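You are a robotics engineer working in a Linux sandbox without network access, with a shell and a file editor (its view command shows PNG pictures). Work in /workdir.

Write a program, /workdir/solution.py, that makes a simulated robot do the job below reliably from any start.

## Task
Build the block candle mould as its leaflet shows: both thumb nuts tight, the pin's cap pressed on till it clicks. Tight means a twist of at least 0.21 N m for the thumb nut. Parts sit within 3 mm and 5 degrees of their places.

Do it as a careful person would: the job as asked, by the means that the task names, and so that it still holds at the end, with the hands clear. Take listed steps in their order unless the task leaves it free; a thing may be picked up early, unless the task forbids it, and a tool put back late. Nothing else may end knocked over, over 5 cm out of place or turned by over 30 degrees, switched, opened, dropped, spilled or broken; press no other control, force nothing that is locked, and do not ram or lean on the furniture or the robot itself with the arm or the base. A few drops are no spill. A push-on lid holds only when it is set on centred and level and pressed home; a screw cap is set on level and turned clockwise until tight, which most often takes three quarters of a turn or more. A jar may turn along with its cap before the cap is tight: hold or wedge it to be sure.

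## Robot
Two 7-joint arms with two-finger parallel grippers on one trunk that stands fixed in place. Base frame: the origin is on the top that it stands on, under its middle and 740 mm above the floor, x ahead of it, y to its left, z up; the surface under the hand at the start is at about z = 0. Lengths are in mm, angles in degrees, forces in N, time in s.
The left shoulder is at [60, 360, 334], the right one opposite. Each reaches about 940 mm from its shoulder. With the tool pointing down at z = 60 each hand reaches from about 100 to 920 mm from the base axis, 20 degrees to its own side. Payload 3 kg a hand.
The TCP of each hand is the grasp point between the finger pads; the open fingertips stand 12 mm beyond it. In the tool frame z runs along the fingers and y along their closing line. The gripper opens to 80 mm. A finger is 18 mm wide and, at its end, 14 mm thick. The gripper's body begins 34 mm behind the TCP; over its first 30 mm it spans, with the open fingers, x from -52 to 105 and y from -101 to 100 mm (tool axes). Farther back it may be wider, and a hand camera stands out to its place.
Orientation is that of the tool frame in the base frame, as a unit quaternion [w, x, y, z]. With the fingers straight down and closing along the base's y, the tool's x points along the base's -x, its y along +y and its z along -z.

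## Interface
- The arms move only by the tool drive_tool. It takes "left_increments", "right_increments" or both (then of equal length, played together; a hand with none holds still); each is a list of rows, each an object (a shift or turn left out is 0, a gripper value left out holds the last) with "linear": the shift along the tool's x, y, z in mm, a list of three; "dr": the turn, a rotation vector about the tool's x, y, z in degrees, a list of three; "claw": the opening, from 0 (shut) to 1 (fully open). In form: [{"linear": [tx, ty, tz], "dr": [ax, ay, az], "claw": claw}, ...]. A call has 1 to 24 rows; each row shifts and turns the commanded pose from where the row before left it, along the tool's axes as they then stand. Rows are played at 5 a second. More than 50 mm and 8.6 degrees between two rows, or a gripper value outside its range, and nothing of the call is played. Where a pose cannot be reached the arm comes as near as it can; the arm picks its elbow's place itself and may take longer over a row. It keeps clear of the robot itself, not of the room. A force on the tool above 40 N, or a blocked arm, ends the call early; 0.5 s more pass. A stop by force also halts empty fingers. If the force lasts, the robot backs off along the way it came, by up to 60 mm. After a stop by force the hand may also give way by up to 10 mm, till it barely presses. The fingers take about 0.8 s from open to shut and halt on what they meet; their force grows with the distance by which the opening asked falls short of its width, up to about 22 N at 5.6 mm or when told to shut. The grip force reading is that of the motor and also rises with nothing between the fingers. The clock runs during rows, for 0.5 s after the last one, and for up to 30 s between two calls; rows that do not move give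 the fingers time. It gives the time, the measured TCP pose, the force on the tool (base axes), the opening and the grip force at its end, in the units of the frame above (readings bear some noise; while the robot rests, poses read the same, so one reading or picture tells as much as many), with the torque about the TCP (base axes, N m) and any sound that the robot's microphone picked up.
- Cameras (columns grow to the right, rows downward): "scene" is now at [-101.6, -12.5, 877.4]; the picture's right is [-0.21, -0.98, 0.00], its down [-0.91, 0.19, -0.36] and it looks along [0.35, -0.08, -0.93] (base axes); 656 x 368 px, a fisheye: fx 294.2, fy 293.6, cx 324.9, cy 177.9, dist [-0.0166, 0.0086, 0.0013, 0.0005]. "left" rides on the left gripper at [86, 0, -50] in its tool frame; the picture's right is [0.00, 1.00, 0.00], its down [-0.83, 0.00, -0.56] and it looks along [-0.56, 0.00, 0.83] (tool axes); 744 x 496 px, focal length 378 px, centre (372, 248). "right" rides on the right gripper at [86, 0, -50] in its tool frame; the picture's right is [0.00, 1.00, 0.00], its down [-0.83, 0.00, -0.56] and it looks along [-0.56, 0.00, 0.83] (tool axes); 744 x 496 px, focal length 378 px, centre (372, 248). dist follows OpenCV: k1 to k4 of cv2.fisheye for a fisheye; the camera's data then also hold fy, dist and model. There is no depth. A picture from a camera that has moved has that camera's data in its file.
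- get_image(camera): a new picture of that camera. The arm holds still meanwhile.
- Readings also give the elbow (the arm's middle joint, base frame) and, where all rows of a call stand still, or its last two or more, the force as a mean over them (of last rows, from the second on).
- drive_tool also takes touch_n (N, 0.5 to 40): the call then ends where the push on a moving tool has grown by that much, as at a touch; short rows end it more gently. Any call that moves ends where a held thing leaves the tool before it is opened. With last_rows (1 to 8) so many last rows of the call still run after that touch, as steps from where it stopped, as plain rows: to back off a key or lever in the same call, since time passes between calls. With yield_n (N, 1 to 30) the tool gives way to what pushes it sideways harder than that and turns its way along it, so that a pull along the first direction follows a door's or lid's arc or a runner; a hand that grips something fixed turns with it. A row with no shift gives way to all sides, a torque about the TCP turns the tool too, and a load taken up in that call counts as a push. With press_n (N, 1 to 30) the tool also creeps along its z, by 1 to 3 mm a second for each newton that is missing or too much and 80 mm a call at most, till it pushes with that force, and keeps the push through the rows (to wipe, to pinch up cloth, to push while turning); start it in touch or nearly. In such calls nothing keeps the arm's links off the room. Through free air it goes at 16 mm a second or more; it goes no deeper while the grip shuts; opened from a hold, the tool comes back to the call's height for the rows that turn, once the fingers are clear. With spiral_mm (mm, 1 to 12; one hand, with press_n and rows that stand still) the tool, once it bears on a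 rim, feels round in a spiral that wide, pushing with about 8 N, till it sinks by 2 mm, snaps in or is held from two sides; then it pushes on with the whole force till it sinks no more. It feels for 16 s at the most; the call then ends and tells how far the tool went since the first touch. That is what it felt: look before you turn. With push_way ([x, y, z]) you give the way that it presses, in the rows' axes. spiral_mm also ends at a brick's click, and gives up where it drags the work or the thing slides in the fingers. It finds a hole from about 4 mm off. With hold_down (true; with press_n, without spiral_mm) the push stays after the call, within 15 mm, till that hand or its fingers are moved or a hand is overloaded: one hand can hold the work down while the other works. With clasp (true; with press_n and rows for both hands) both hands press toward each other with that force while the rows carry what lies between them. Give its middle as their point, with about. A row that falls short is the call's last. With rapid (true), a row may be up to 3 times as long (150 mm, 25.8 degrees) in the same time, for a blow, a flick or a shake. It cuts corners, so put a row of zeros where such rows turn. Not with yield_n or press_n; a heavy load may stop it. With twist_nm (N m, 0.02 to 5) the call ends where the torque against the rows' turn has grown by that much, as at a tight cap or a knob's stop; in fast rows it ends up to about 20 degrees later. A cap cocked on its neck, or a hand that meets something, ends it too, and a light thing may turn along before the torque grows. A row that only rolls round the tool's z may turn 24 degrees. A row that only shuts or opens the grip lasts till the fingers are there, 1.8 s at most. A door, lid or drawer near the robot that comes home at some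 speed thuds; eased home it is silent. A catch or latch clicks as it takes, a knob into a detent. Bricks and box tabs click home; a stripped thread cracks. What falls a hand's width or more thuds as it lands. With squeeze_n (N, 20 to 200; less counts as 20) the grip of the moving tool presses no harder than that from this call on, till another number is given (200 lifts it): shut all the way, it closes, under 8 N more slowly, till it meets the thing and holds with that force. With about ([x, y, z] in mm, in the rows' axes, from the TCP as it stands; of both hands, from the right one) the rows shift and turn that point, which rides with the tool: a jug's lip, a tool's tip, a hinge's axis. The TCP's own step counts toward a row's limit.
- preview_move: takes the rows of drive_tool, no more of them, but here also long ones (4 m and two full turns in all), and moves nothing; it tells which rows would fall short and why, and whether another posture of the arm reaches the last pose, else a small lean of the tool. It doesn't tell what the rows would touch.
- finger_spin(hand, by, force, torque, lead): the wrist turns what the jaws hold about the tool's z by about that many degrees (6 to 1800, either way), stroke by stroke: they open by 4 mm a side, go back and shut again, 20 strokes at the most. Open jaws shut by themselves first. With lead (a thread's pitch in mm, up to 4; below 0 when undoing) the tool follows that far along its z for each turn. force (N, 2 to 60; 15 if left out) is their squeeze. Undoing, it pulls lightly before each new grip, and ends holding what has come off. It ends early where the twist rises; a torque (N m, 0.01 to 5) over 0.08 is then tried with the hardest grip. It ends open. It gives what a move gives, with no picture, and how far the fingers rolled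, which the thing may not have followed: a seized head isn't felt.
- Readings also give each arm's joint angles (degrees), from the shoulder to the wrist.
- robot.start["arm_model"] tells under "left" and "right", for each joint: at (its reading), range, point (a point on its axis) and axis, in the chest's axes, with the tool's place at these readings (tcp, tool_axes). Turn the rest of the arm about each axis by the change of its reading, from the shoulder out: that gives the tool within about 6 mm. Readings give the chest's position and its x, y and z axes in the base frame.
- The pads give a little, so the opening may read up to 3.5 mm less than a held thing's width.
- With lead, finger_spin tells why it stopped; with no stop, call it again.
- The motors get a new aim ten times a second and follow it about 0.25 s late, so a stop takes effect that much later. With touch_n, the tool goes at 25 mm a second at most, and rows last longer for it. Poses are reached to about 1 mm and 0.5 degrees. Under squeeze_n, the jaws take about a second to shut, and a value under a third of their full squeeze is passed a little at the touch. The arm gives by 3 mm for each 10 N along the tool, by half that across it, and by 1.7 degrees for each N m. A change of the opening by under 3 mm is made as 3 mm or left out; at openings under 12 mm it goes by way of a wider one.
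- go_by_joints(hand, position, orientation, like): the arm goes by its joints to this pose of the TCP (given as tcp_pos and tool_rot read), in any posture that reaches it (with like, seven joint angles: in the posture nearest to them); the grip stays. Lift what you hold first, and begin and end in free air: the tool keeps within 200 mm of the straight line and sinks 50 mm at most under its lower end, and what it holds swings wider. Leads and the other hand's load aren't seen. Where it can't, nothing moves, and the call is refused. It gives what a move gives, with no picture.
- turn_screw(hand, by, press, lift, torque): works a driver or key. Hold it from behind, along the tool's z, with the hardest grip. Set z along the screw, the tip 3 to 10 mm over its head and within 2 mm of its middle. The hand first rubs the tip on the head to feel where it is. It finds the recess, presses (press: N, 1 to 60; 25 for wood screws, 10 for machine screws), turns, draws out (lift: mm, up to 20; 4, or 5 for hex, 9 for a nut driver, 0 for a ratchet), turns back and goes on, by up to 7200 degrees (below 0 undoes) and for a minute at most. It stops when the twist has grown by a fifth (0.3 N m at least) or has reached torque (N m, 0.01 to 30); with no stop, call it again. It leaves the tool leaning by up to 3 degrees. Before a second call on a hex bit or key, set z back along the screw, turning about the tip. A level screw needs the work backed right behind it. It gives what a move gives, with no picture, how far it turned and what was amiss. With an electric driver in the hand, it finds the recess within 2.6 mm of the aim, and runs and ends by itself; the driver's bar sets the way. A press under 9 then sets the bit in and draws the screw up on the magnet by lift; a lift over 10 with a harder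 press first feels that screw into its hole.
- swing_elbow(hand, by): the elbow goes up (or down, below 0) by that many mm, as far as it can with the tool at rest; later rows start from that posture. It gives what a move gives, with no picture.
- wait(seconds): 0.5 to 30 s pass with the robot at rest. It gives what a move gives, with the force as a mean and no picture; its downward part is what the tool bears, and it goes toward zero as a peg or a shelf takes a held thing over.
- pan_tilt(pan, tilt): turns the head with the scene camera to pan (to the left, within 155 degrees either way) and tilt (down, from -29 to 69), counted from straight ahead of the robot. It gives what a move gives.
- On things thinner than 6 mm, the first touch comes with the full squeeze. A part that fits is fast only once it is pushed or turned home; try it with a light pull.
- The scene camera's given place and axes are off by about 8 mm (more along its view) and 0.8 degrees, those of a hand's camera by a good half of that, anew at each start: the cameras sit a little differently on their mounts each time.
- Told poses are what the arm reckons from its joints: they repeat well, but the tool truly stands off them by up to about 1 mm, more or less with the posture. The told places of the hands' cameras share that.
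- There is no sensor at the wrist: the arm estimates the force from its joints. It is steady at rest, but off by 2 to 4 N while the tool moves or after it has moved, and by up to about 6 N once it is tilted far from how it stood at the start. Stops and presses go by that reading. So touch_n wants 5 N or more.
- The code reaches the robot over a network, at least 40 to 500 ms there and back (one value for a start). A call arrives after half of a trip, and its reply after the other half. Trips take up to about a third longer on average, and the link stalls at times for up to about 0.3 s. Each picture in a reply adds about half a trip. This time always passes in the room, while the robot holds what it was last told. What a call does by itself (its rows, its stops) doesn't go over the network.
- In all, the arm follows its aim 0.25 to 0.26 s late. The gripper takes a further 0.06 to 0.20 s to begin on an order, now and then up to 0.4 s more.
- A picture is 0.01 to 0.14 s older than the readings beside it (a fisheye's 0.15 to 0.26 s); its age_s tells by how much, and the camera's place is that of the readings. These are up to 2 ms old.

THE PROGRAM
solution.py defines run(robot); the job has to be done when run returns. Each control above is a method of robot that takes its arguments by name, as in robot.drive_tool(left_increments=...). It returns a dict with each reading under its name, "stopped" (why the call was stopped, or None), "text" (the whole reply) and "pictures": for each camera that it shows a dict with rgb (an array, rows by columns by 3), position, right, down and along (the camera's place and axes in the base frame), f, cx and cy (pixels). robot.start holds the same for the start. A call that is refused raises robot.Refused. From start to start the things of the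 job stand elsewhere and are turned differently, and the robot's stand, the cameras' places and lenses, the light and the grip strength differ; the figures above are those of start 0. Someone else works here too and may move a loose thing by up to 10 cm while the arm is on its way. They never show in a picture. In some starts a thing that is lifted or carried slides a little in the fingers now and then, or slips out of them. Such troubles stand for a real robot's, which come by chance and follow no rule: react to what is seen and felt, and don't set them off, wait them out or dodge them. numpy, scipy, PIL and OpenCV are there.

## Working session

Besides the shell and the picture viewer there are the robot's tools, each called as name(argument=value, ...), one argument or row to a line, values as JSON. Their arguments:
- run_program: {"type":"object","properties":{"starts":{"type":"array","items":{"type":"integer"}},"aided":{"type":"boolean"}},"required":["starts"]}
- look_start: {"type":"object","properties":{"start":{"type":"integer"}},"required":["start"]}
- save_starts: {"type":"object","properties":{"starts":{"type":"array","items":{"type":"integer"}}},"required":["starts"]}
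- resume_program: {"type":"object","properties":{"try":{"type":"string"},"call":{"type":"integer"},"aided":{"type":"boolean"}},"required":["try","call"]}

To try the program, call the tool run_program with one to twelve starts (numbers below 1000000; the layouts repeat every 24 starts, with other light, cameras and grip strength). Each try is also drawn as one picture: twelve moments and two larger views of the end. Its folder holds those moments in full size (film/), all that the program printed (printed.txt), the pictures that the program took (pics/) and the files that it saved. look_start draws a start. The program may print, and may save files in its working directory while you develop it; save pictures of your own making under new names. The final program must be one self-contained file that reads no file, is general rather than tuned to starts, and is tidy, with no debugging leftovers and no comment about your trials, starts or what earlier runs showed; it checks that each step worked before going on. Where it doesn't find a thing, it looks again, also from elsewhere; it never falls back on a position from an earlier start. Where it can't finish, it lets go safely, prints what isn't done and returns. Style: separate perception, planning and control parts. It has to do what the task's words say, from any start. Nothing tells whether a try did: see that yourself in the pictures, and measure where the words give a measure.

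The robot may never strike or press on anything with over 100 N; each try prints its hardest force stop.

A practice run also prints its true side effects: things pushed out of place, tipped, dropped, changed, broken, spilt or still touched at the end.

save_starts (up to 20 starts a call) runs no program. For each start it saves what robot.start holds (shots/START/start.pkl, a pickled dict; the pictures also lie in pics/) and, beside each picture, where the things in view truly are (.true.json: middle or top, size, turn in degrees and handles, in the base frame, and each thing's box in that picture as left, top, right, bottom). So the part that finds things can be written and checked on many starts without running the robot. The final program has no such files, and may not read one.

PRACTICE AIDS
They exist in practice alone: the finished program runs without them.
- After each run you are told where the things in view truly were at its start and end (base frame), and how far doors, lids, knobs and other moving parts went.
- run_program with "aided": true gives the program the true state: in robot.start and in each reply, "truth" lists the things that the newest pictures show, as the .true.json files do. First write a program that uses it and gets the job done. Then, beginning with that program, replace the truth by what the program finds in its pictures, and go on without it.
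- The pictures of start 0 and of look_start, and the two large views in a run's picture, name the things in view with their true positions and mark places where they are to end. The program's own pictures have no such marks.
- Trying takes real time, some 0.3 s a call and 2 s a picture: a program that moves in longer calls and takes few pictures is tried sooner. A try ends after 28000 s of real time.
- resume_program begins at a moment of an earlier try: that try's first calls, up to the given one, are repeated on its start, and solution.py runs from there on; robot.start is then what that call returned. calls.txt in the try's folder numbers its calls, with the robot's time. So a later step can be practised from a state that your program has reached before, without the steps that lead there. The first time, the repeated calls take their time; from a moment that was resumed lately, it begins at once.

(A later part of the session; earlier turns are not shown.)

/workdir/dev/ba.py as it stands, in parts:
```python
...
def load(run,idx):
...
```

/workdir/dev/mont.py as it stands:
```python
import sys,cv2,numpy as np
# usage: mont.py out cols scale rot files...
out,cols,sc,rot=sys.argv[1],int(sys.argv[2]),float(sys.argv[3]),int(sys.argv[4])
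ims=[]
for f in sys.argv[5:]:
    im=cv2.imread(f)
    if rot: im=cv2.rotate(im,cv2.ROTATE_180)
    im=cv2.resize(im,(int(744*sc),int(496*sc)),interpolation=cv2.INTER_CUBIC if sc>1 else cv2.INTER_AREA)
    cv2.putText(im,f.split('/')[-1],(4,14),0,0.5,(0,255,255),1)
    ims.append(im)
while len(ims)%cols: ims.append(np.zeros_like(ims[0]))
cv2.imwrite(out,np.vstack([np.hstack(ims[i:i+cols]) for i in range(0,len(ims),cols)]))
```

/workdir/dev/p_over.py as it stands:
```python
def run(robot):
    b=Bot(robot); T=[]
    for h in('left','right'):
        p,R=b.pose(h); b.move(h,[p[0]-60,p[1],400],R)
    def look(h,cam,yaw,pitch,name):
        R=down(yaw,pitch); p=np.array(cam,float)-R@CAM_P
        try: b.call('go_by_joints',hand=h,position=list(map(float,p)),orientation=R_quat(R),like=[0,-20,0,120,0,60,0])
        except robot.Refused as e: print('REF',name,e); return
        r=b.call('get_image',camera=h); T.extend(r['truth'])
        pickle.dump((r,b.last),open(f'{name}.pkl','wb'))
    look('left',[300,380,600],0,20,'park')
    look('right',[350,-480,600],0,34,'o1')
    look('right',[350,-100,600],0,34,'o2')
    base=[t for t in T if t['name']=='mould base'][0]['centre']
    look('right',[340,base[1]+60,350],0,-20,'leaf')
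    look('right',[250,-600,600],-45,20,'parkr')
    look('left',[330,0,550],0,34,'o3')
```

run_program(
  starts=[0,1,2,3],
  aided=true,
)

```text
start 0: the program ran to its end; ended at 20 s after 14 calls; force stops 0; side effects: none; picture: runs/009_start0/film.png
truly, at the start (base frame, mm): mould base middle [145.0, -137.0, 69.0], turned -6.0 degrees; mould pad middle [361.0, -83.0, 7.0], turned 97.0 degrees; corner post middle [461.0, 119.0, 55.0], turned -88.0 degrees; corner post middle [462.0, 69.0, 55.0], turned -88.0 degrees; corner post middle [411.0, 117.0, 55.0], turned -88.0 degrees; corner post middle [412.0, 67.0, 55.0], turned -88.0 degrees; fluted mould wall middle [362.0, 90.0, 48.0], turned -88.0 degrees; fluted mould wall middle [324.0, 89.0, 48.0], turned -88.0 degrees; smooth mould wall middle [286.0, 87.0, 48.0], turned -88.0 degrees; smooth mould wall middle [248.0, 86.0, 48.0], turned -88.0 degrees; top frame middle [395.0, -331.0, 17.0], turned -77.0 degrees; centring bar middle [310.0, -351.0, 16.0], turned -77.0 degrees; thumb nut middle [325.0, -185.0, 7.0], turned 170.0 degrees; light switch rocker middle [785.0, -300.0, 453.0], turned to 7.0 degrees (shut -7.0, open 7.0); white interlocking candle middle [405.0, 198.0, 17.0], turned -85.0 degrees; brown interlocking candle middle [405.0, 290.0, 17.0], turned -96.0 degrees
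truly, at the end (base frame, mm): mould base middle [145.0, -137.0, 69.0], turned -6.0 degrees; mould pad middle [361.0, -83.0, 7.0], turned 97.0 degrees; wick pin middle [439.0, 16.0, 64.0], turned 92.0 degrees; corner post middle [461.0, 119.0, 55.0], turned -88.0 degrees; corner post middle [462.0, 69.0, 55.0], turned -88.0 degrees; corner post middle [411.0, 117.0, 55.0], turned -88.0 degrees; corner post middle [412.0, 67.0, 55.0], turned -88.0 degrees; fluted mould wall middle [362.0, 90.0, 48.0], turned -88.0 degrees; fluted mould wall middle [324.0, 89.0, 48.0], turned -88.0 degrees; smooth mould wall middle [286.0, 87.0, 48.0], turned -88.0 degrees; smooth mould wall middle [248.0, 86.0, 48.0], turned -88.0 degrees; top frame middle [395.0, -331.0, 17.0], turned -77.0 degrees; centring bar middle [310.0, -351.0, 16.0], turned -77.0 degrees; thumb nut middle [325.0, -185.0, 7.0], turned 170.0 degrees; thumb nut middle [226.0, -461.0, 7.0], turned -147.0 degrees; pin cap middle [430.0, -67.0, 8.0], turned 29.0 degrees
truly, parts that move: light switch rocker turns from -7 (shut) to 7 (open) degrees: 7 at the start, 7 to 7 on the way, 7 at the end
move left [516.  173.3 400. ] err [-0.4  0.  -0.1] [ 0.   -0.23  0.  ] t 1.4 q [16.1, -12.1, 5.7, 122.0, 1.2, 69.9, 21.3] F [-0.8, -0.8, -0.9] []
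move right [ 530.7 -361.8  400. ] err [-0.4  0.3 -0.1] [ 0.   -0.23  0.  ] t 2.4 q [0.0, -15.9, -0.2, 125.9, -0.1, 69.8, -0.1] F [-0.3, 0.0, 1.3] []

start 1: the program ran to its end; ended at 26 s after 14 calls; force stops 0; side effects: none; picture: runs/009_start1/film.png
truly, at the start (base frame, mm): mould base middle [382.0, -413.0, 69.0], turned -43.0 degrees; wick pin middle [378.0, -266.0, 64.0], turned 88.0 degrees; corner post middle [407.0, -165.0, 55.0], turned -92.0 degrees; corner post middle [405.0, -215.0, 55.0], turned -92.0 degrees; corner post middle [357.0, -163.0, 55.0], turned -92.0 degrees; corner post middle [355.0, -213.0, 55.0], turned -92.0 degrees; fluted mould wall middle [306.0, -186.0, 48.0], turned -92.0 degrees; fluted mould wall middle [268.0, -184.0, 48.0], turned -92.0 degrees; smooth mould wall middle [230.0, -183.0, 48.0], turned -92.0 degrees; smooth mould wall middle [192.0, -181.0, 48.0], turned -92.0 degrees; top frame middle [410.0, -628.0, 17.0], turned -88.0 degrees; centring bar middle [322.0, -631.0, 16.0], turned -88.0 degrees; mould leaflet middle [630.0, -443.0, 133.0], turned -87.0 degrees; white interlocking candle middle [405.0, -52.0, 17.0], turned -85.0 degrees; frame rest middle [384.0, -629.0, 6.0], turned -88.0 degrees; brown interlocking candle middle [405.0, 40.0, 17.0], turned -96.0 degrees
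truly, at the end (base frame, mm): mould base middle [382.0, -413.0, 69.0], turned -43.0 degrees; mould pad middle [57.0, -568.0, 7.0], turned -150.0 degrees; wick pin middle [378.0, -266.0, 64.0], turned 88.0 degrees; corner post middle [407.0, -165.0, 55.0], turned -92.0 degrees; corner post middle [405.0, -215.0, 55.0], turned -92.0 degrees; corner post middle [357.0, -163.0, 55.0], turned -92.0 degrees; corner post middle [355.0, -213.0, 55.0], turned -92.0 degrees; fluted mould wall middle [306.0, -186.0, 48.0], turned -92.0 degrees; fluted mould wall middle [268.0, -184.0, 48.0], turned -92.0 degrees; smooth mould wall middle [230.0, -183.0, 48.0], turned -92.0 degrees; smooth mould wall middle [192.0, -181.0, 48.0], turned -92.0 degrees; top frame middle [410.0, -628.0, 17.0], turned -88.0 degrees; centring bar middle [322.0, -631.0, 16.0], turned -88.0 degrees; thumb nut middle [273.0, -584.0, 7.0], turned 79.0 degrees; thumb nut middle [206.0, -608.0, 7.0], turned -65.0 degrees; pin cap middle [226.0, -550.0, 8.0], turned 4.0 degrees
truly, parts that move: light switch rocker turns from -7 (shut) to 7 (open) degrees: 7 at the start, 7 to 7 on the way, 7 at the end
move left [424.1 -31.5 400. ] err [-0.4  0.  -0.1] [ 0.   -0.11 -0.  ] t 1.2 q [38.9, -4.7, 8.0, 114.0, 0.6, 70.6, 46.8] F [0.8, -0.7, -2.0] []
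move right [ 339.3 -504.2  400. ] err [-0.5  0.7  0.6] [-0.11 -0.23 -0.  ] t 2.8 q [-24.6, -45.6, -2.0, 148.7, -1.5, 76.7, -25.8] F [2.0, -1.7, -1.8] []

start 2: the program ran to its end; ended at 19 s after 14 calls; force stops 0; side effects: none; picture: runs/009_start2/film.png
truly, at the start (base frame, mm): mould base middle [385.0, -112.0, 69.0], turned 91.0 degrees; mould pad middle [167.0, -217.0, 7.0], turned -82.0 degrees; corner post middle [456.0, 151.0, 55.0], turned -86.0 degrees; corner post middle [460.0, 101.0, 55.0], turned -86.0 degrees; corner post middle [406.0, 147.0, 55.0], turned -86.0 degrees; corner post middle [410.0, 97.0, 55.0], turned -86.0 degrees; fluted mould wall middle [359.0, 118.0, 48.0], turned -86.0 degrees; fluted mould wall middle [321.0, 115.0, 48.0], turned -86.0 degrees; smooth mould wall middle [283.0, 112.0, 48.0], turned -86.0 degrees; smooth mould wall middle [245.0, 110.0, 48.0], turned -86.0 degrees; top frame middle [393.0, -332.0, 17.0], turned -80.0 degrees; centring bar middle [306.0, -347.0, 16.0], turned -80.0 degrees; thumb nut middle [156.0, -146.0, 7.0], turned -146.0 degrees; thumb nut middle [284.0, -118.0, 7.0], turned -96.0 degrees; mould leaflet middle [628.0, -55.0, 133.0], turned -92.0 degrees; light switch rocker middle [785.0, -250.0, 453.0], turned to 7.0 degrees (shut -7.0, open 7.0)
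truly, at the end (base frame, mm): mould base middle [385.0, -112.0, 69.0], turned 91.0 degrees; mould pad middle [167.0, -217.0, 7.0], turned -82.0 degrees; wick pin middle [439.0, 48.0, 64.0], turned 94.0 degrees; corner post middle [456.0, 151.0, 55.0], turned -86.0 degrees; corner post middle [460.0, 101.0, 55.0], turned -86.0 degrees; corner post middle [406.0, 147.0, 55.0], turned -86.0 degrees; corner post middle [410.0, 97.0, 55.0], turned -86.0 degrees; fluted mould wall middle [359.0, 118.0, 48.0], turned -86.0 degrees; fluted mould wall middle [321.0, 115.0, 48.0], turned -86.0 degrees; smooth mould wall middle [283.0, 112.0, 48.0], turned -86.0 degrees; smooth mould wall middle [245.0, 110.0, 48.0], turned -86.0 degrees; top frame middle [393.0, -332.0, 17.0], turned -80.0 degrees; centring bar middle [306.0, -347.0, 16.0], turned -80.0 degrees; thumb nut middle [156.0, -146.0, 7.0], turned -146.0 degrees; thumb nut middle [284.0, -118.0, 7.0], turned -96.0 degrees; pin cap middle [231.0, -212.0, 8.0], turned -80.0 degrees
truly, parts that move: light switch rocker turns from -7 (shut) to 7 (open) degrees: 7 at the start, 7 to 7 on the way, 7 at the end
move left [518.9 163.9 400. ] err [-0.4 -0.2 -0.1] [-0.11 -0.23  0.11] t 1.0 q [16.0, -11.1, 6.7, 120.9, 1.3, 69.9, 22.3] F [0.4, -0.2, 0.6] []
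move right [ 397.4 -323.4  400. ] err [-0.4  0.6 -0.3] [ 0.   -0.34 -0.  ] t 2.1 q [1.4, -40.5, 4.0, 145.7, 2.6, 74.5, 3.7] F [-0.3, 2.7, 1.5] []

start 3: the program ran to its end; ended at 21 s after 14 calls; force stops 0; side effects: none; picture: runs/009_start3/film.png
truly, at the start (base frame, mm): mould base middle [359.0, -105.0, 69.0], turned 82.0 degrees; mould pad middle [137.0, -207.0, 7.0], turned 54.0 degrees; corner post middle [346.0, 166.0, 55.0], turned -96.0 degrees; corner post middle [340.0, 116.0, 55.0], turned -96.0 degrees; corner post middle [296.0, 171.0, 55.0], turned -96.0 degrees; corner post middle [291.0, 121.0, 55.0], turned -96.0 degrees; fluted mould wall middle [244.0, 152.0, 48.0], turned -96.0 degrees; fluted mould wall middle [206.0, 156.0, 48.0], turned -96.0 degrees; smooth mould wall middle [168.0, 159.0, 48.0], turned -96.0 degrees; smooth mould wall middle [130.0, 163.0, 48.0], turned -96.0 degrees; top frame middle [415.0, -348.0, 17.0], turned -95.0 degrees; centring bar middle [327.0, -341.0, 16.0], turned -95.0 degrees; thumb nut middle [263.0, -265.0, 7.0], turned -134.0 degrees; thumb nut middle [221.0, -59.0, 7.0], turned 48.0 degrees; pin cap middle [467.0, -96.0, 8.0], turned -57.0 degrees; light switch rocker middle [785.0, -250.0, 453.0], turned to 7.0 degrees (shut -7.0, open 7.0)
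truly, at the end (base frame, mm): mould base middle [359.0, -105.0, 69.0], turned 82.0 degrees; mould pad middle [137.0, -207.0, 7.0], turned 54.0 degrees; wick pin middle [310.0, 67.0, 64.0], turned 84.0 degrees; corner post middle [346.0, 166.0, 55.0], turned -96.0 degrees; corner post middle [340.0, 116.0, 55.0], turned -96.0 degrees; corner post middle [296.0, 171.0, 55.0], turned -96.0 degrees; corner post middle [291.0, 121.0, 55.0], turned -96.0 degrees; fluted mould wall middle [244.0, 152.0, 48.0], turned -96.0 degrees; fluted mould wall middle [206.0, 156.0, 48.0], turned -96.0 degrees; smooth mould wall middle [168.0, 159.0, 48.0], turned -96.0 degrees; smooth mould wall middle [130.0, 163.0, 48.0], turned -96.0 degrees; top frame middle [415.0, -348.0, 17.0], turned -95.0 degrees; centring bar middle [327.0, -341.0, 16.0], turned -95.0 degrees; thumb nut middle [263.0, -265.0, 7.0], turned -134.0 degrees; thumb nut middle [221.0, -59.0, 7.0], turned 48.0 degrees; pin cap middle [467.0, -96.0, 8.0], turned -57.0 degrees
truly, parts that move: light switch rocker turns from -7 (shut) to 7 (open) degrees: 7 at the start, 7 to 7 on the way, 7 at the end
move left [575.2 218.8 400. ] err [-0.6 -0.2  0.4] [ 0.   -0.11  0.  ] t 1.4 q [8.1, -4.9, 7.1, 114.1, 0.6, 70.6, 14.9] F [1.4, -2.3, -0.8] []
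move right [ 464.2 -249.3  400. ] err [ 0.2  0.4 -0.2] [ 0.   -0.11  0.  ] t 2.7 q [9.5, -25.1, 5.1, 134.3, 2.2, 70.7, 13.4] F [-0.3, -0.2, -2.5] []
```

```bash
cd /workdir; ls runs runs/009*/ runs/009*/pics
```

```text
runs:
002_start1
004_start0
005_start0
006_start8
007_start2
008_start0
009_start0
009_start1
009_start2
009_start3

runs/009_start0/:
calls.txt
film
film.png
leaf.pkl
o1.pkl
o2.pkl
o3.pkl
park.pkl
parkr.pkl
pics
printed.txt
solution.py

runs/009_start0/pics:
000_left.json
000_left.png
000_right.json
000_right.png
000_scene.json
000_scene.png
004_left.json
004_left.png
007_right.json
007_right.png
009_right.json
009_right.png
012_right.json
012_right.png
014_right.json
014_right.png
017_left.json
017_left.png

runs/009_start1/:
calls.txt
film
film.png
leaf.pkl
o1.pkl
o2.pkl
o3.pkl
park.pkl
parkr.pkl
pics
printed.txt
solution.py

runs/009_start1/pics:
000_left.json
000_left.png
000_right.json
000_right.png
000_scene.json
000_scene.png
005_left.json
005_left.png
007_right.json
007_right.png
010_right.json
010_right.png
012_right.json
012_right.png
015_right.json
015_right.png
017_left.json
017_left.png

runs/009_start2/:
calls.txt
film
film.png
leaf.pkl
o1.pkl
o2.pkl
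o3.pkl
park.pkl
parkr.pkl
pics
printed.txt
solution.py

runs/009_start2/pics:
000_left.json
000_left.png
000_right.json
000_right.png
000_scene.json
000_scene.png
004_left.json
004_left.png
007_right.json
007_right.png
009_right.json
009_right.png
012_right.json
012_right.png
014_right.json
014_right.png
017_left.json
017_left.png

runs/009_start3/:
calls.txt
film
film.png
leaf.pkl
o1.pkl
o2.pkl
o3.pkl
park.pkl
parkr.pkl
pics
printed.txt
solution.py

runs/009_start3/pics:
000_left.json
000_left.png
000_right.json
000_right.png
000_scene.json
000_scene.png
004_left.json
004_left.png
007_right.json
007_right.png
009_right.json
009_right.png
012_right.json
012_right.png
014_right.json
014_right.png
017_left.json
017_left.png
```

```bash
cd /workdir; F=""; for s in 0 1 3; do for n in o1 o2 o3; do python3 -c "
import pickle,cv2
r,l=pickle.load(open('runs/009_start$s/$n.pkl','rb')); p=list(r['pictures'].values())[0]; cv2.imwrite('tmp/${n}_$s.png',p['rgb'][:,:,::-1])
if '$n$s'=='o10': print({k:v for k,v in p.items() if k!='rgb'}); print([t for t in r['truth'] if 'lea' in t['name'] or 'rest' in t['name'] or 'block' in t['name']])"; F="$F tmp/${n}_$s.png"; done; done; python3 dev/mont.py tmp/m.png 3 0.85 1 $F
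```

```text
{'position': array([ 350.8, -480.5,  601.2]), 'right': array([0.0016, 1.    , 0.0017]), 'down': array([ 1.0e+00, -1.6e-03,  1.0e-04]), 'along': array([ 1.0e-04,  1.7e-03, -1.0e+00]), 'f': 377.6, 'cx': 372.0, 'cy': 248.0, 'age_s': 0.066}
[]
```

View /workdir/tmp/m.png

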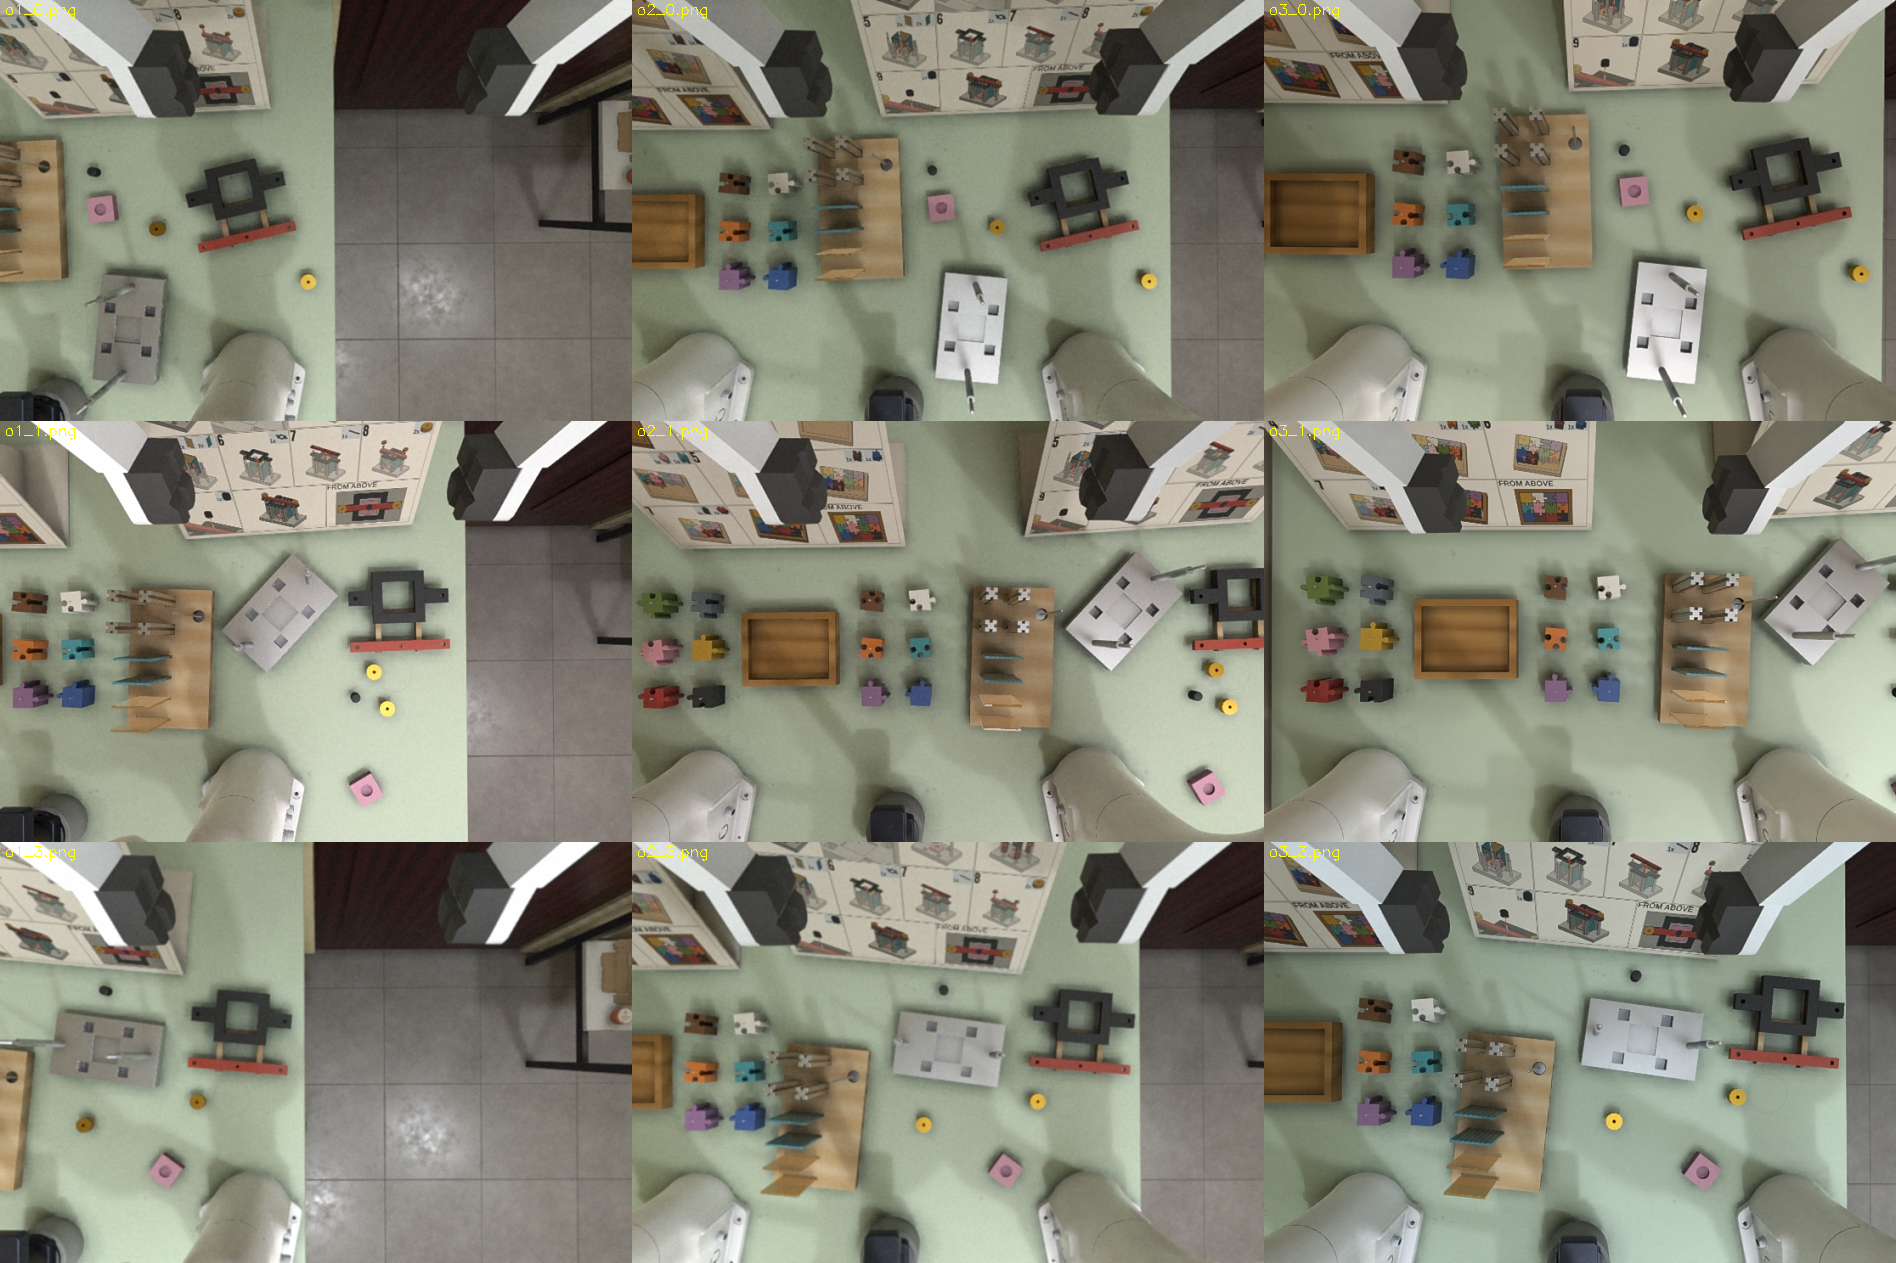

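```bash
cd /workdir; cat >> dev/p_over.py <<'EOF'
    look('left',[450,250,650],0,-70,'x'); look('right',[450,-400,650],0,-70,'x')
    robot.pan_tilt(pan=140,tilt=-20)
EOF
sed -i "s/^        print('move'.*//" dev/base0.py; cat dev/base0.py dev/p_over.py > solution.py
```

```text
(no output)
```

run_program(
  starts=[4,5,6,7,8,9,10,11,12,13],
  aided=true,
)

```text
start 4: the program ran to its end; ended at 32 s after 19 calls; force stops 0; side effects: none; picture: runs/010_start4/film.png
truly, at the start (base frame, mm): mould base middle [322.0, -411.0, 69.0], turned -100.0 degrees; mould pad middle [451.0, -461.0, 7.0], turned 171.0 degrees; wick pin middle [365.0, -249.0, 64.0], turned 95.0 degrees; corner post middle [381.0, -146.0, 55.0], turned -85.0 degrees; corner post middle [385.0, -195.0, 55.0], turned -85.0 degrees; corner post middle [331.0, -150.0, 55.0], turned -85.0 degrees; corner post middle [335.0, -200.0, 55.0], turned -85.0 degrees; fluted mould wall middle [284.0, -179.0, 48.0], turned -85.0 degrees; fluted mould wall middle [246.0, -182.0, 48.0], turned -85.0 degrees; smooth mould wall middle [208.0, -185.0, 48.0], turned -85.0 degrees; smooth mould wall middle [170.0, -188.0, 48.0], turned -85.0 degrees; top frame middle [402.0, -636.0, 17.0], turned -84.0 degrees; centring bar middle [315.0, -646.0, 16.0], turned -84.0 degrees; white interlocking candle middle [405.0, -52.0, 17.0], turned -85.0 degrees; brown interlocking candle middle [405.0, 40.0, 17.0], turned -96.0 degrees; teal interlocking candle middle [320.0, -47.0, 17.0], turned -177.0 degrees
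truly, at the end (base frame, mm): 
truly, parts that move: light switch rocker turns from -7 (shut) to 7 (open) degrees: 7 at the start, 7 to 7 on the way, 7 at the end

start 5: the program ran to its end; ended at 29 s after 19 calls; force stops 0; side effects: none; picture: runs/010_start5/film.png
truly, at the start (base frame, mm): mould base middle [320.0, -207.0, 69.0], turned -90.0 degrees; mould pad middle [131.0, -193.0, 7.0], turned -129.0 degrees; corner post middle [372.0, 62.0, 55.0], turned -93.0 degrees; corner post middle [369.0, 12.0, 55.0], turned -93.0 degrees; corner post middle [322.0, 65.0, 55.0], turned -93.0 degrees; corner post middle [319.0, 15.0, 55.0], turned -93.0 degrees; fluted mould wall middle [271.0, 43.0, 48.0], turned -93.0 degrees; fluted mould wall middle [233.0, 45.0, 48.0], turned -93.0 degrees; smooth mould wall middle [195.0, 47.0, 48.0], turned -93.0 degrees; smooth mould wall middle [157.0, 49.0, 48.0], turned -93.0 degrees; top frame middle [396.0, -432.0, 17.0], turned -100.0 degrees; centring bar middle [309.0, -417.0, 16.0], turned -100.0 degrees; thumb nut middle [466.0, -193.0, 7.0], turned 5.0 degrees; mould leaflet middle [624.0, -208.0, 133.0], turned -93.0 degrees; frame rest middle [370.0, -428.0, 6.0], turned -100.0 degrees; white interlocking candle middle [405.0, 148.0, 17.0], turned -85.0 degrees
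truly, at the end (base frame, mm): 
truly, parts that move: light switch rocker turns from -7 (shut) to 7 (open) degrees: 7 at the start, 7 to 7 on the way, 7 at the end

start 6: the program ran to its end; ended at 27 s after 19 calls; force stops 0; side effects: none; picture: runs/010_start6/film.png
truly, at the start (base frame, mm): mould base middle [367.0, -115.0, 69.0], turned -3.0 degrees; mould pad middle [178.0, -76.0, 7.0], turned -122.0 degrees; corner post middle [334.0, 170.0, 55.0], turned -72.0 degrees; corner post middle [350.0, 122.0, 55.0], turned -72.0 degrees; corner post middle [287.0, 154.0, 55.0], turned -72.0 degrees; corner post middle [302.0, 107.0, 55.0], turned -72.0 degrees; fluted mould wall middle [247.0, 115.0, 48.0], turned -72.0 degrees; fluted mould wall middle [211.0, 104.0, 48.0], turned -72.0 degrees; smooth mould wall middle [174.0, 92.0, 48.0], turned -72.0 degrees; smooth mould wall middle [138.0, 81.0, 48.0], turned -72.0 degrees; top frame middle [425.0, -327.0, 17.0], turned -86.0 degrees; centring bar middle [337.0, -333.0, 16.0], turned -86.0 degrees; thumb nut middle [239.0, -241.0, 7.0], turned -111.0 degrees; thumb nut middle [248.0, -346.0, 7.0], turned -96.0 degrees; light switch rocker middle [785.0, -250.0, 453.0], turned to 7.0 degrees (shut -7.0, open 7.0); mould leaflet middle [604.0, -55.0, 133.0], turned -86.0 degrees
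truly, at the end (base frame, mm): 
truly, parts that move: light switch rocker turns from -7 (shut) to 7 (open) degrees: 7 at the start, 7 to 7 on the way, 7 at the end

start 7: the program ran to its end; ended at 33 s after 19 calls; force stops 0; side effects: none; picture: runs/010_start7/film.png
truly, at the start (base frame, mm): mould base middle [260.0, -130.0, 69.0], turned 27.0 degrees; mould pad middle [181.0, -280.0, 7.0], turned -99.0 degrees; corner post middle [319.0, 122.0, 55.0], turned -99.0 degrees; corner post middle [311.0, 72.0, 55.0], turned -99.0 degrees; corner post middle [270.0, 130.0, 55.0], turned -99.0 degrees; corner post middle [262.0, 80.0, 55.0], turned -99.0 degrees; fluted mould wall middle [216.0, 113.0, 48.0], turned -99.0 degrees; fluted mould wall middle [179.0, 120.0, 48.0], turned -99.0 degrees; smooth mould wall middle [142.0, 126.0, 48.0], turned -99.0 degrees; smooth mould wall middle [104.0, 132.0, 48.0], turned -99.0 degrees; top frame middle [372.0, -338.0, 17.0], turned -91.0 degrees; centring bar middle [284.0, -337.0, 16.0], turned -91.0 degrees; thumb nut middle [236.0, -363.0, 7.0], turned -170.0 degrees; light switch rocker middle [735.0, -250.0, 453.0], turned to 7.0 degrees (shut -7.0, open 7.0); mould leaflet middle [584.0, -124.0, 133.0], turned -87.0 degrees; frame rest middle [346.0, -337.0, 6.0], turned -91.0 degrees
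truly, at the end (base frame, mm): 
truly, parts that move: light switch rocker turns from -7 (shut) to 7 (open) degrees: 7 at the start, 7 to 7 on the way, 7 at the end

start 8: the program ran to its end; ended at 35 s after 19 calls; force stops 0; side effects: none; picture: runs/010_start8/film.png
truly, at the start (base frame, mm): mould base middle [279.0, -117.0, 69.0], turned -89.0 degrees; mould pad middle [111.0, -125.0, 7.0], turned 29.0 degrees; wick pin middle [288.0, 40.0, 64.0], turned 79.0 degrees; corner post middle [331.0, 136.0, 55.0], turned -101.0 degrees; corner post middle [322.0, 87.0, 55.0], turned -101.0 degrees; corner post middle [282.0, 145.0, 55.0], turned -101.0 degrees; corner post middle [273.0, 96.0, 55.0], turned -101.0 degrees; fluted mould wall middle [228.0, 130.0, 48.0], turned -101.0 degrees; fluted mould wall middle [191.0, 137.0, 48.0], turned -101.0 degrees; smooth mould wall middle [153.0, 144.0, 48.0], turned -101.0 degrees; smooth mould wall middle [116.0, 151.0, 48.0], turned -101.0 degrees; top frame middle [369.0, -346.0, 17.0], turned -97.0 degrees; centring bar middle [281.0, -335.0, 16.0], turned -97.0 degrees; thumb nut middle [397.0, -75.0, 7.0], turned -115.0 degrees; thumb nut middle [158.0, -198.0, 7.0], turned 145.0 degrees; light switch rocker middle [735.0, -250.0, 453.0], turned to 7.0 degrees (shut -7.0, open 7.0)
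truly, at the end (base frame, mm): 
truly, parts that move: light switch rocker turns from -7 (shut) to 7 (open) degrees: 7 at the start, 7 to 7 on the way, 7 at the end

start 9: the program ran to its end; ended at 28 s after 19 calls; force stops 0; side effects: none; picture: runs/010_start9/film.png
truly, at the start (base frame, mm): mould base middle [401.0, -111.0, 69.0], turned -107.0 degrees; mould pad middle [226.0, -301.0, 7.0], turned -64.0 degrees; corner post middle [413.0, 160.0, 55.0], turned -94.0 degrees; corner post middle [410.0, 110.0, 55.0], turned -94.0 degrees; corner post middle [363.0, 163.0, 55.0], turned -94.0 degrees; corner post middle [360.0, 113.0, 55.0], turned -94.0 degrees; fluted mould wall middle [312.0, 141.0, 48.0], turned -94.0 degrees; fluted mould wall middle [274.0, 144.0, 48.0], turned -94.0 degrees; smooth mould wall middle [236.0, 146.0, 48.0], turned -94.0 degrees; smooth mould wall middle [198.0, 148.0, 48.0], turned -94.0 degrees; top frame middle [459.0, -346.0, 17.0], turned -94.0 degrees; centring bar middle [372.0, -340.0, 16.0], turned -94.0 degrees; thumb nut middle [203.0, -106.0, 7.0], turned 23.0 degrees; thumb nut middle [116.0, -229.0, 7.0], turned 43.0 degrees; frame rest middle [434.0, -344.0, 6.0], turned -94.0 degrees; mould leaflet middle [639.0, -115.0, 133.0], turned -92.0 degrees
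truly, at the end (base frame, mm): 
truly, parts that move: light switch rocker turns from -7 (shut) to 7 (open) degrees: 7 at the start, 7 to 7 on the way, 7 at the end

start 10: the program ran to its end; ended at 35 s after 19 calls; force stops 0; side effects: none; picture: runs/010_start10/film.png
truly, at the start (base frame, mm): mould base middle [364.0, -397.0, 69.0], turned -143.0 degrees; mould pad middle [178.0, -341.0, 7.0], turned -86.0 degrees; wick pin middle [430.0, -246.0, 64.0], turned 91.0 degrees; corner post middle [453.0, -144.0, 55.0], turned -89.0 degrees; corner post middle [454.0, -194.0, 55.0], turned -89.0 degrees; corner post middle [403.0, -145.0, 55.0], turned -89.0 degrees; corner post middle [404.0, -194.0, 55.0], turned -89.0 degrees; fluted mould wall middle [354.0, -170.0, 48.0], turned -89.0 degrees; fluted mould wall middle [316.0, -171.0, 48.0], turned -89.0 degrees; smooth mould wall middle [278.0, -171.0, 48.0], turned -89.0 degrees; smooth mould wall middle [240.0, -172.0, 48.0], turned -89.0 degrees; top frame middle [301.0, -641.0, 17.0], turned -90.0 degrees; thumb nut middle [450.0, -581.0, 7.0], turned -155.0 degrees; white interlocking candle middle [405.0, -52.0, 17.0], turned -85.0 degrees; brown interlocking candle middle [405.0, 40.0, 17.0], turned -96.0 degrees; puzzle leaflet middle [604.0, 190.0, 133.0], turned -90.0 degrees
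truly, at the end (base frame, mm): 
truly, parts that move: light switch rocker turns from -7 (shut) to 7 (open) degrees: 7 at the start, 7 to 7 on the way, 7 at the end

start 11: the program ran to its end; ended at 30 s after 19 calls; force stops 0; side effects: none; picture: runs/010_start11/film.png
truly, at the start (base frame, mm): mould base middle [319.0, -158.0, 69.0], turned -88.0 degrees; mould pad middle [144.0, -197.0, 7.0], turned -25.0 degrees; wick pin middle [314.0, 3.0, 64.0], turned 83.0 degrees; corner post middle [351.0, 102.0, 55.0], turned -97.0 degrees; corner post middle [345.0, 52.0, 55.0], turned -97.0 degrees; corner post middle [301.0, 107.0, 55.0], turned -97.0 degrees; corner post middle [295.0, 58.0, 55.0], turned -97.0 degrees; fluted mould wall middle [249.0, 89.0, 48.0], turned -97.0 degrees; fluted mould wall middle [211.0, 93.0, 48.0], turned -97.0 degrees; smooth mould wall middle [173.0, 98.0, 48.0], turned -97.0 degrees; smooth mould wall middle [135.0, 102.0, 48.0], turned -97.0 degrees; top frame middle [427.0, -366.0, 17.0], turned -92.0 degrees; centring bar middle [339.0, -362.0, 16.0], turned -92.0 degrees; thumb nut middle [207.0, -295.0, 7.0], turned 39.0 degrees; pin cap middle [446.0, -118.0, 8.0], turned 83.0 degrees; mould leaflet middle [600.0, -229.0, 133.0], turned -93.0 degrees
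truly, at the end (base frame, mm): 
truly, parts that move: light switch rocker turns from -7 (shut) to 7 (open) degrees: 7 at the start, 7 to 7 on the way, 7 at the end

start 12: the program ran to its end; ended at 30 s after 19 calls; force stops 0; side effects: none; picture: runs/010_start12/film.png
truly, at the start (base frame, mm): mould base middle [387.0, -308.0, 69.0], turned 99.0 degrees; mould pad middle [181.0, -353.0, 7.0], turned 30.0 degrees; corner post middle [364.0, -33.0, 55.0], turned -91.0 degrees; corner post middle [364.0, -83.0, 55.0], turned -91.0 degrees; corner post middle [314.0, -32.0, 55.0], turned -91.0 degrees; corner post middle [314.0, -82.0, 55.0], turned -91.0 degrees; fluted mould wall middle [264.0, -56.0, 48.0], turned -91.0 degrees; fluted mould wall middle [226.0, -56.0, 48.0], turned -91.0 degrees; smooth mould wall middle [188.0, -55.0, 48.0], turned -91.0 degrees; smooth mould wall middle [150.0, -55.0, 48.0], turned -91.0 degrees; top frame middle [408.0, -535.0, 17.0], turned -102.0 degrees; centring bar middle [322.0, -517.0, 16.0], turned -102.0 degrees; thumb nut middle [207.0, -232.0, 7.0], turned 6.0 degrees; frame rest middle [382.0, -530.0, 6.0], turned -102.0 degrees; mould leaflet middle [607.0, -305.0, 133.0], turned -86.0 degrees; white interlocking candle middle [405.0, 48.0, 17.0], turned -85.0 degrees
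truly, at the end (base frame, mm): 
truly, parts that move: light switch rocker turns from -7 (shut) to 7 (open) degrees: 7 at the start, 7 to 7 on the way, 7 at the end

start 13: the program ran to its end; ended at 27 s after 19 calls; force stops 0; side effects: none; picture: runs/010_start13/film.png
truly, at the start (base frame, mm): mould base middle [191.0, -74.0, 69.0], turned 15.0 degrees; mould pad middle [352.0, -73.0, 7.0], turned 59.0 degrees; corner post middle [316.0, 225.0, 55.0], turned -74.0 degrees; corner post middle [330.0, 176.0, 55.0], turned -74.0 degrees; corner post middle [268.0, 211.0, 55.0], turned -74.0 degrees; corner post middle [281.0, 163.0, 55.0], turned -74.0 degrees; fluted mould wall middle [227.0, 174.0, 48.0], turned -74.0 degrees; fluted mould wall middle [190.0, 164.0, 48.0], turned -74.0 degrees; smooth mould wall middle [153.0, 153.0, 48.0], turned -74.0 degrees; smooth mould wall middle [117.0, 143.0, 48.0], turned -74.0 degrees; top frame middle [357.0, -283.0, 17.0], turned -96.0 degrees; centring bar middle [269.0, -274.0, 16.0], turned -96.0 degrees; thumb nut middle [355.0, -150.0, 7.0], turned -19.0 degrees; thumb nut middle [202.0, -245.0, 7.0], turned 32.0 degrees; light switch rocker middle [735.0, -200.0, 453.0], turned to 7.0 degrees (shut -7.0, open 7.0); white interlocking candle middle [355.0, 298.0, 17.0], turned -85.0 degrees
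truly, at the end (base frame, mm): 
truly, parts that move: light switch rocker turns from -7 (shut) to 7 (open) degrees: 7 at the start, 7 to 7 on the way, 7 at the end
```

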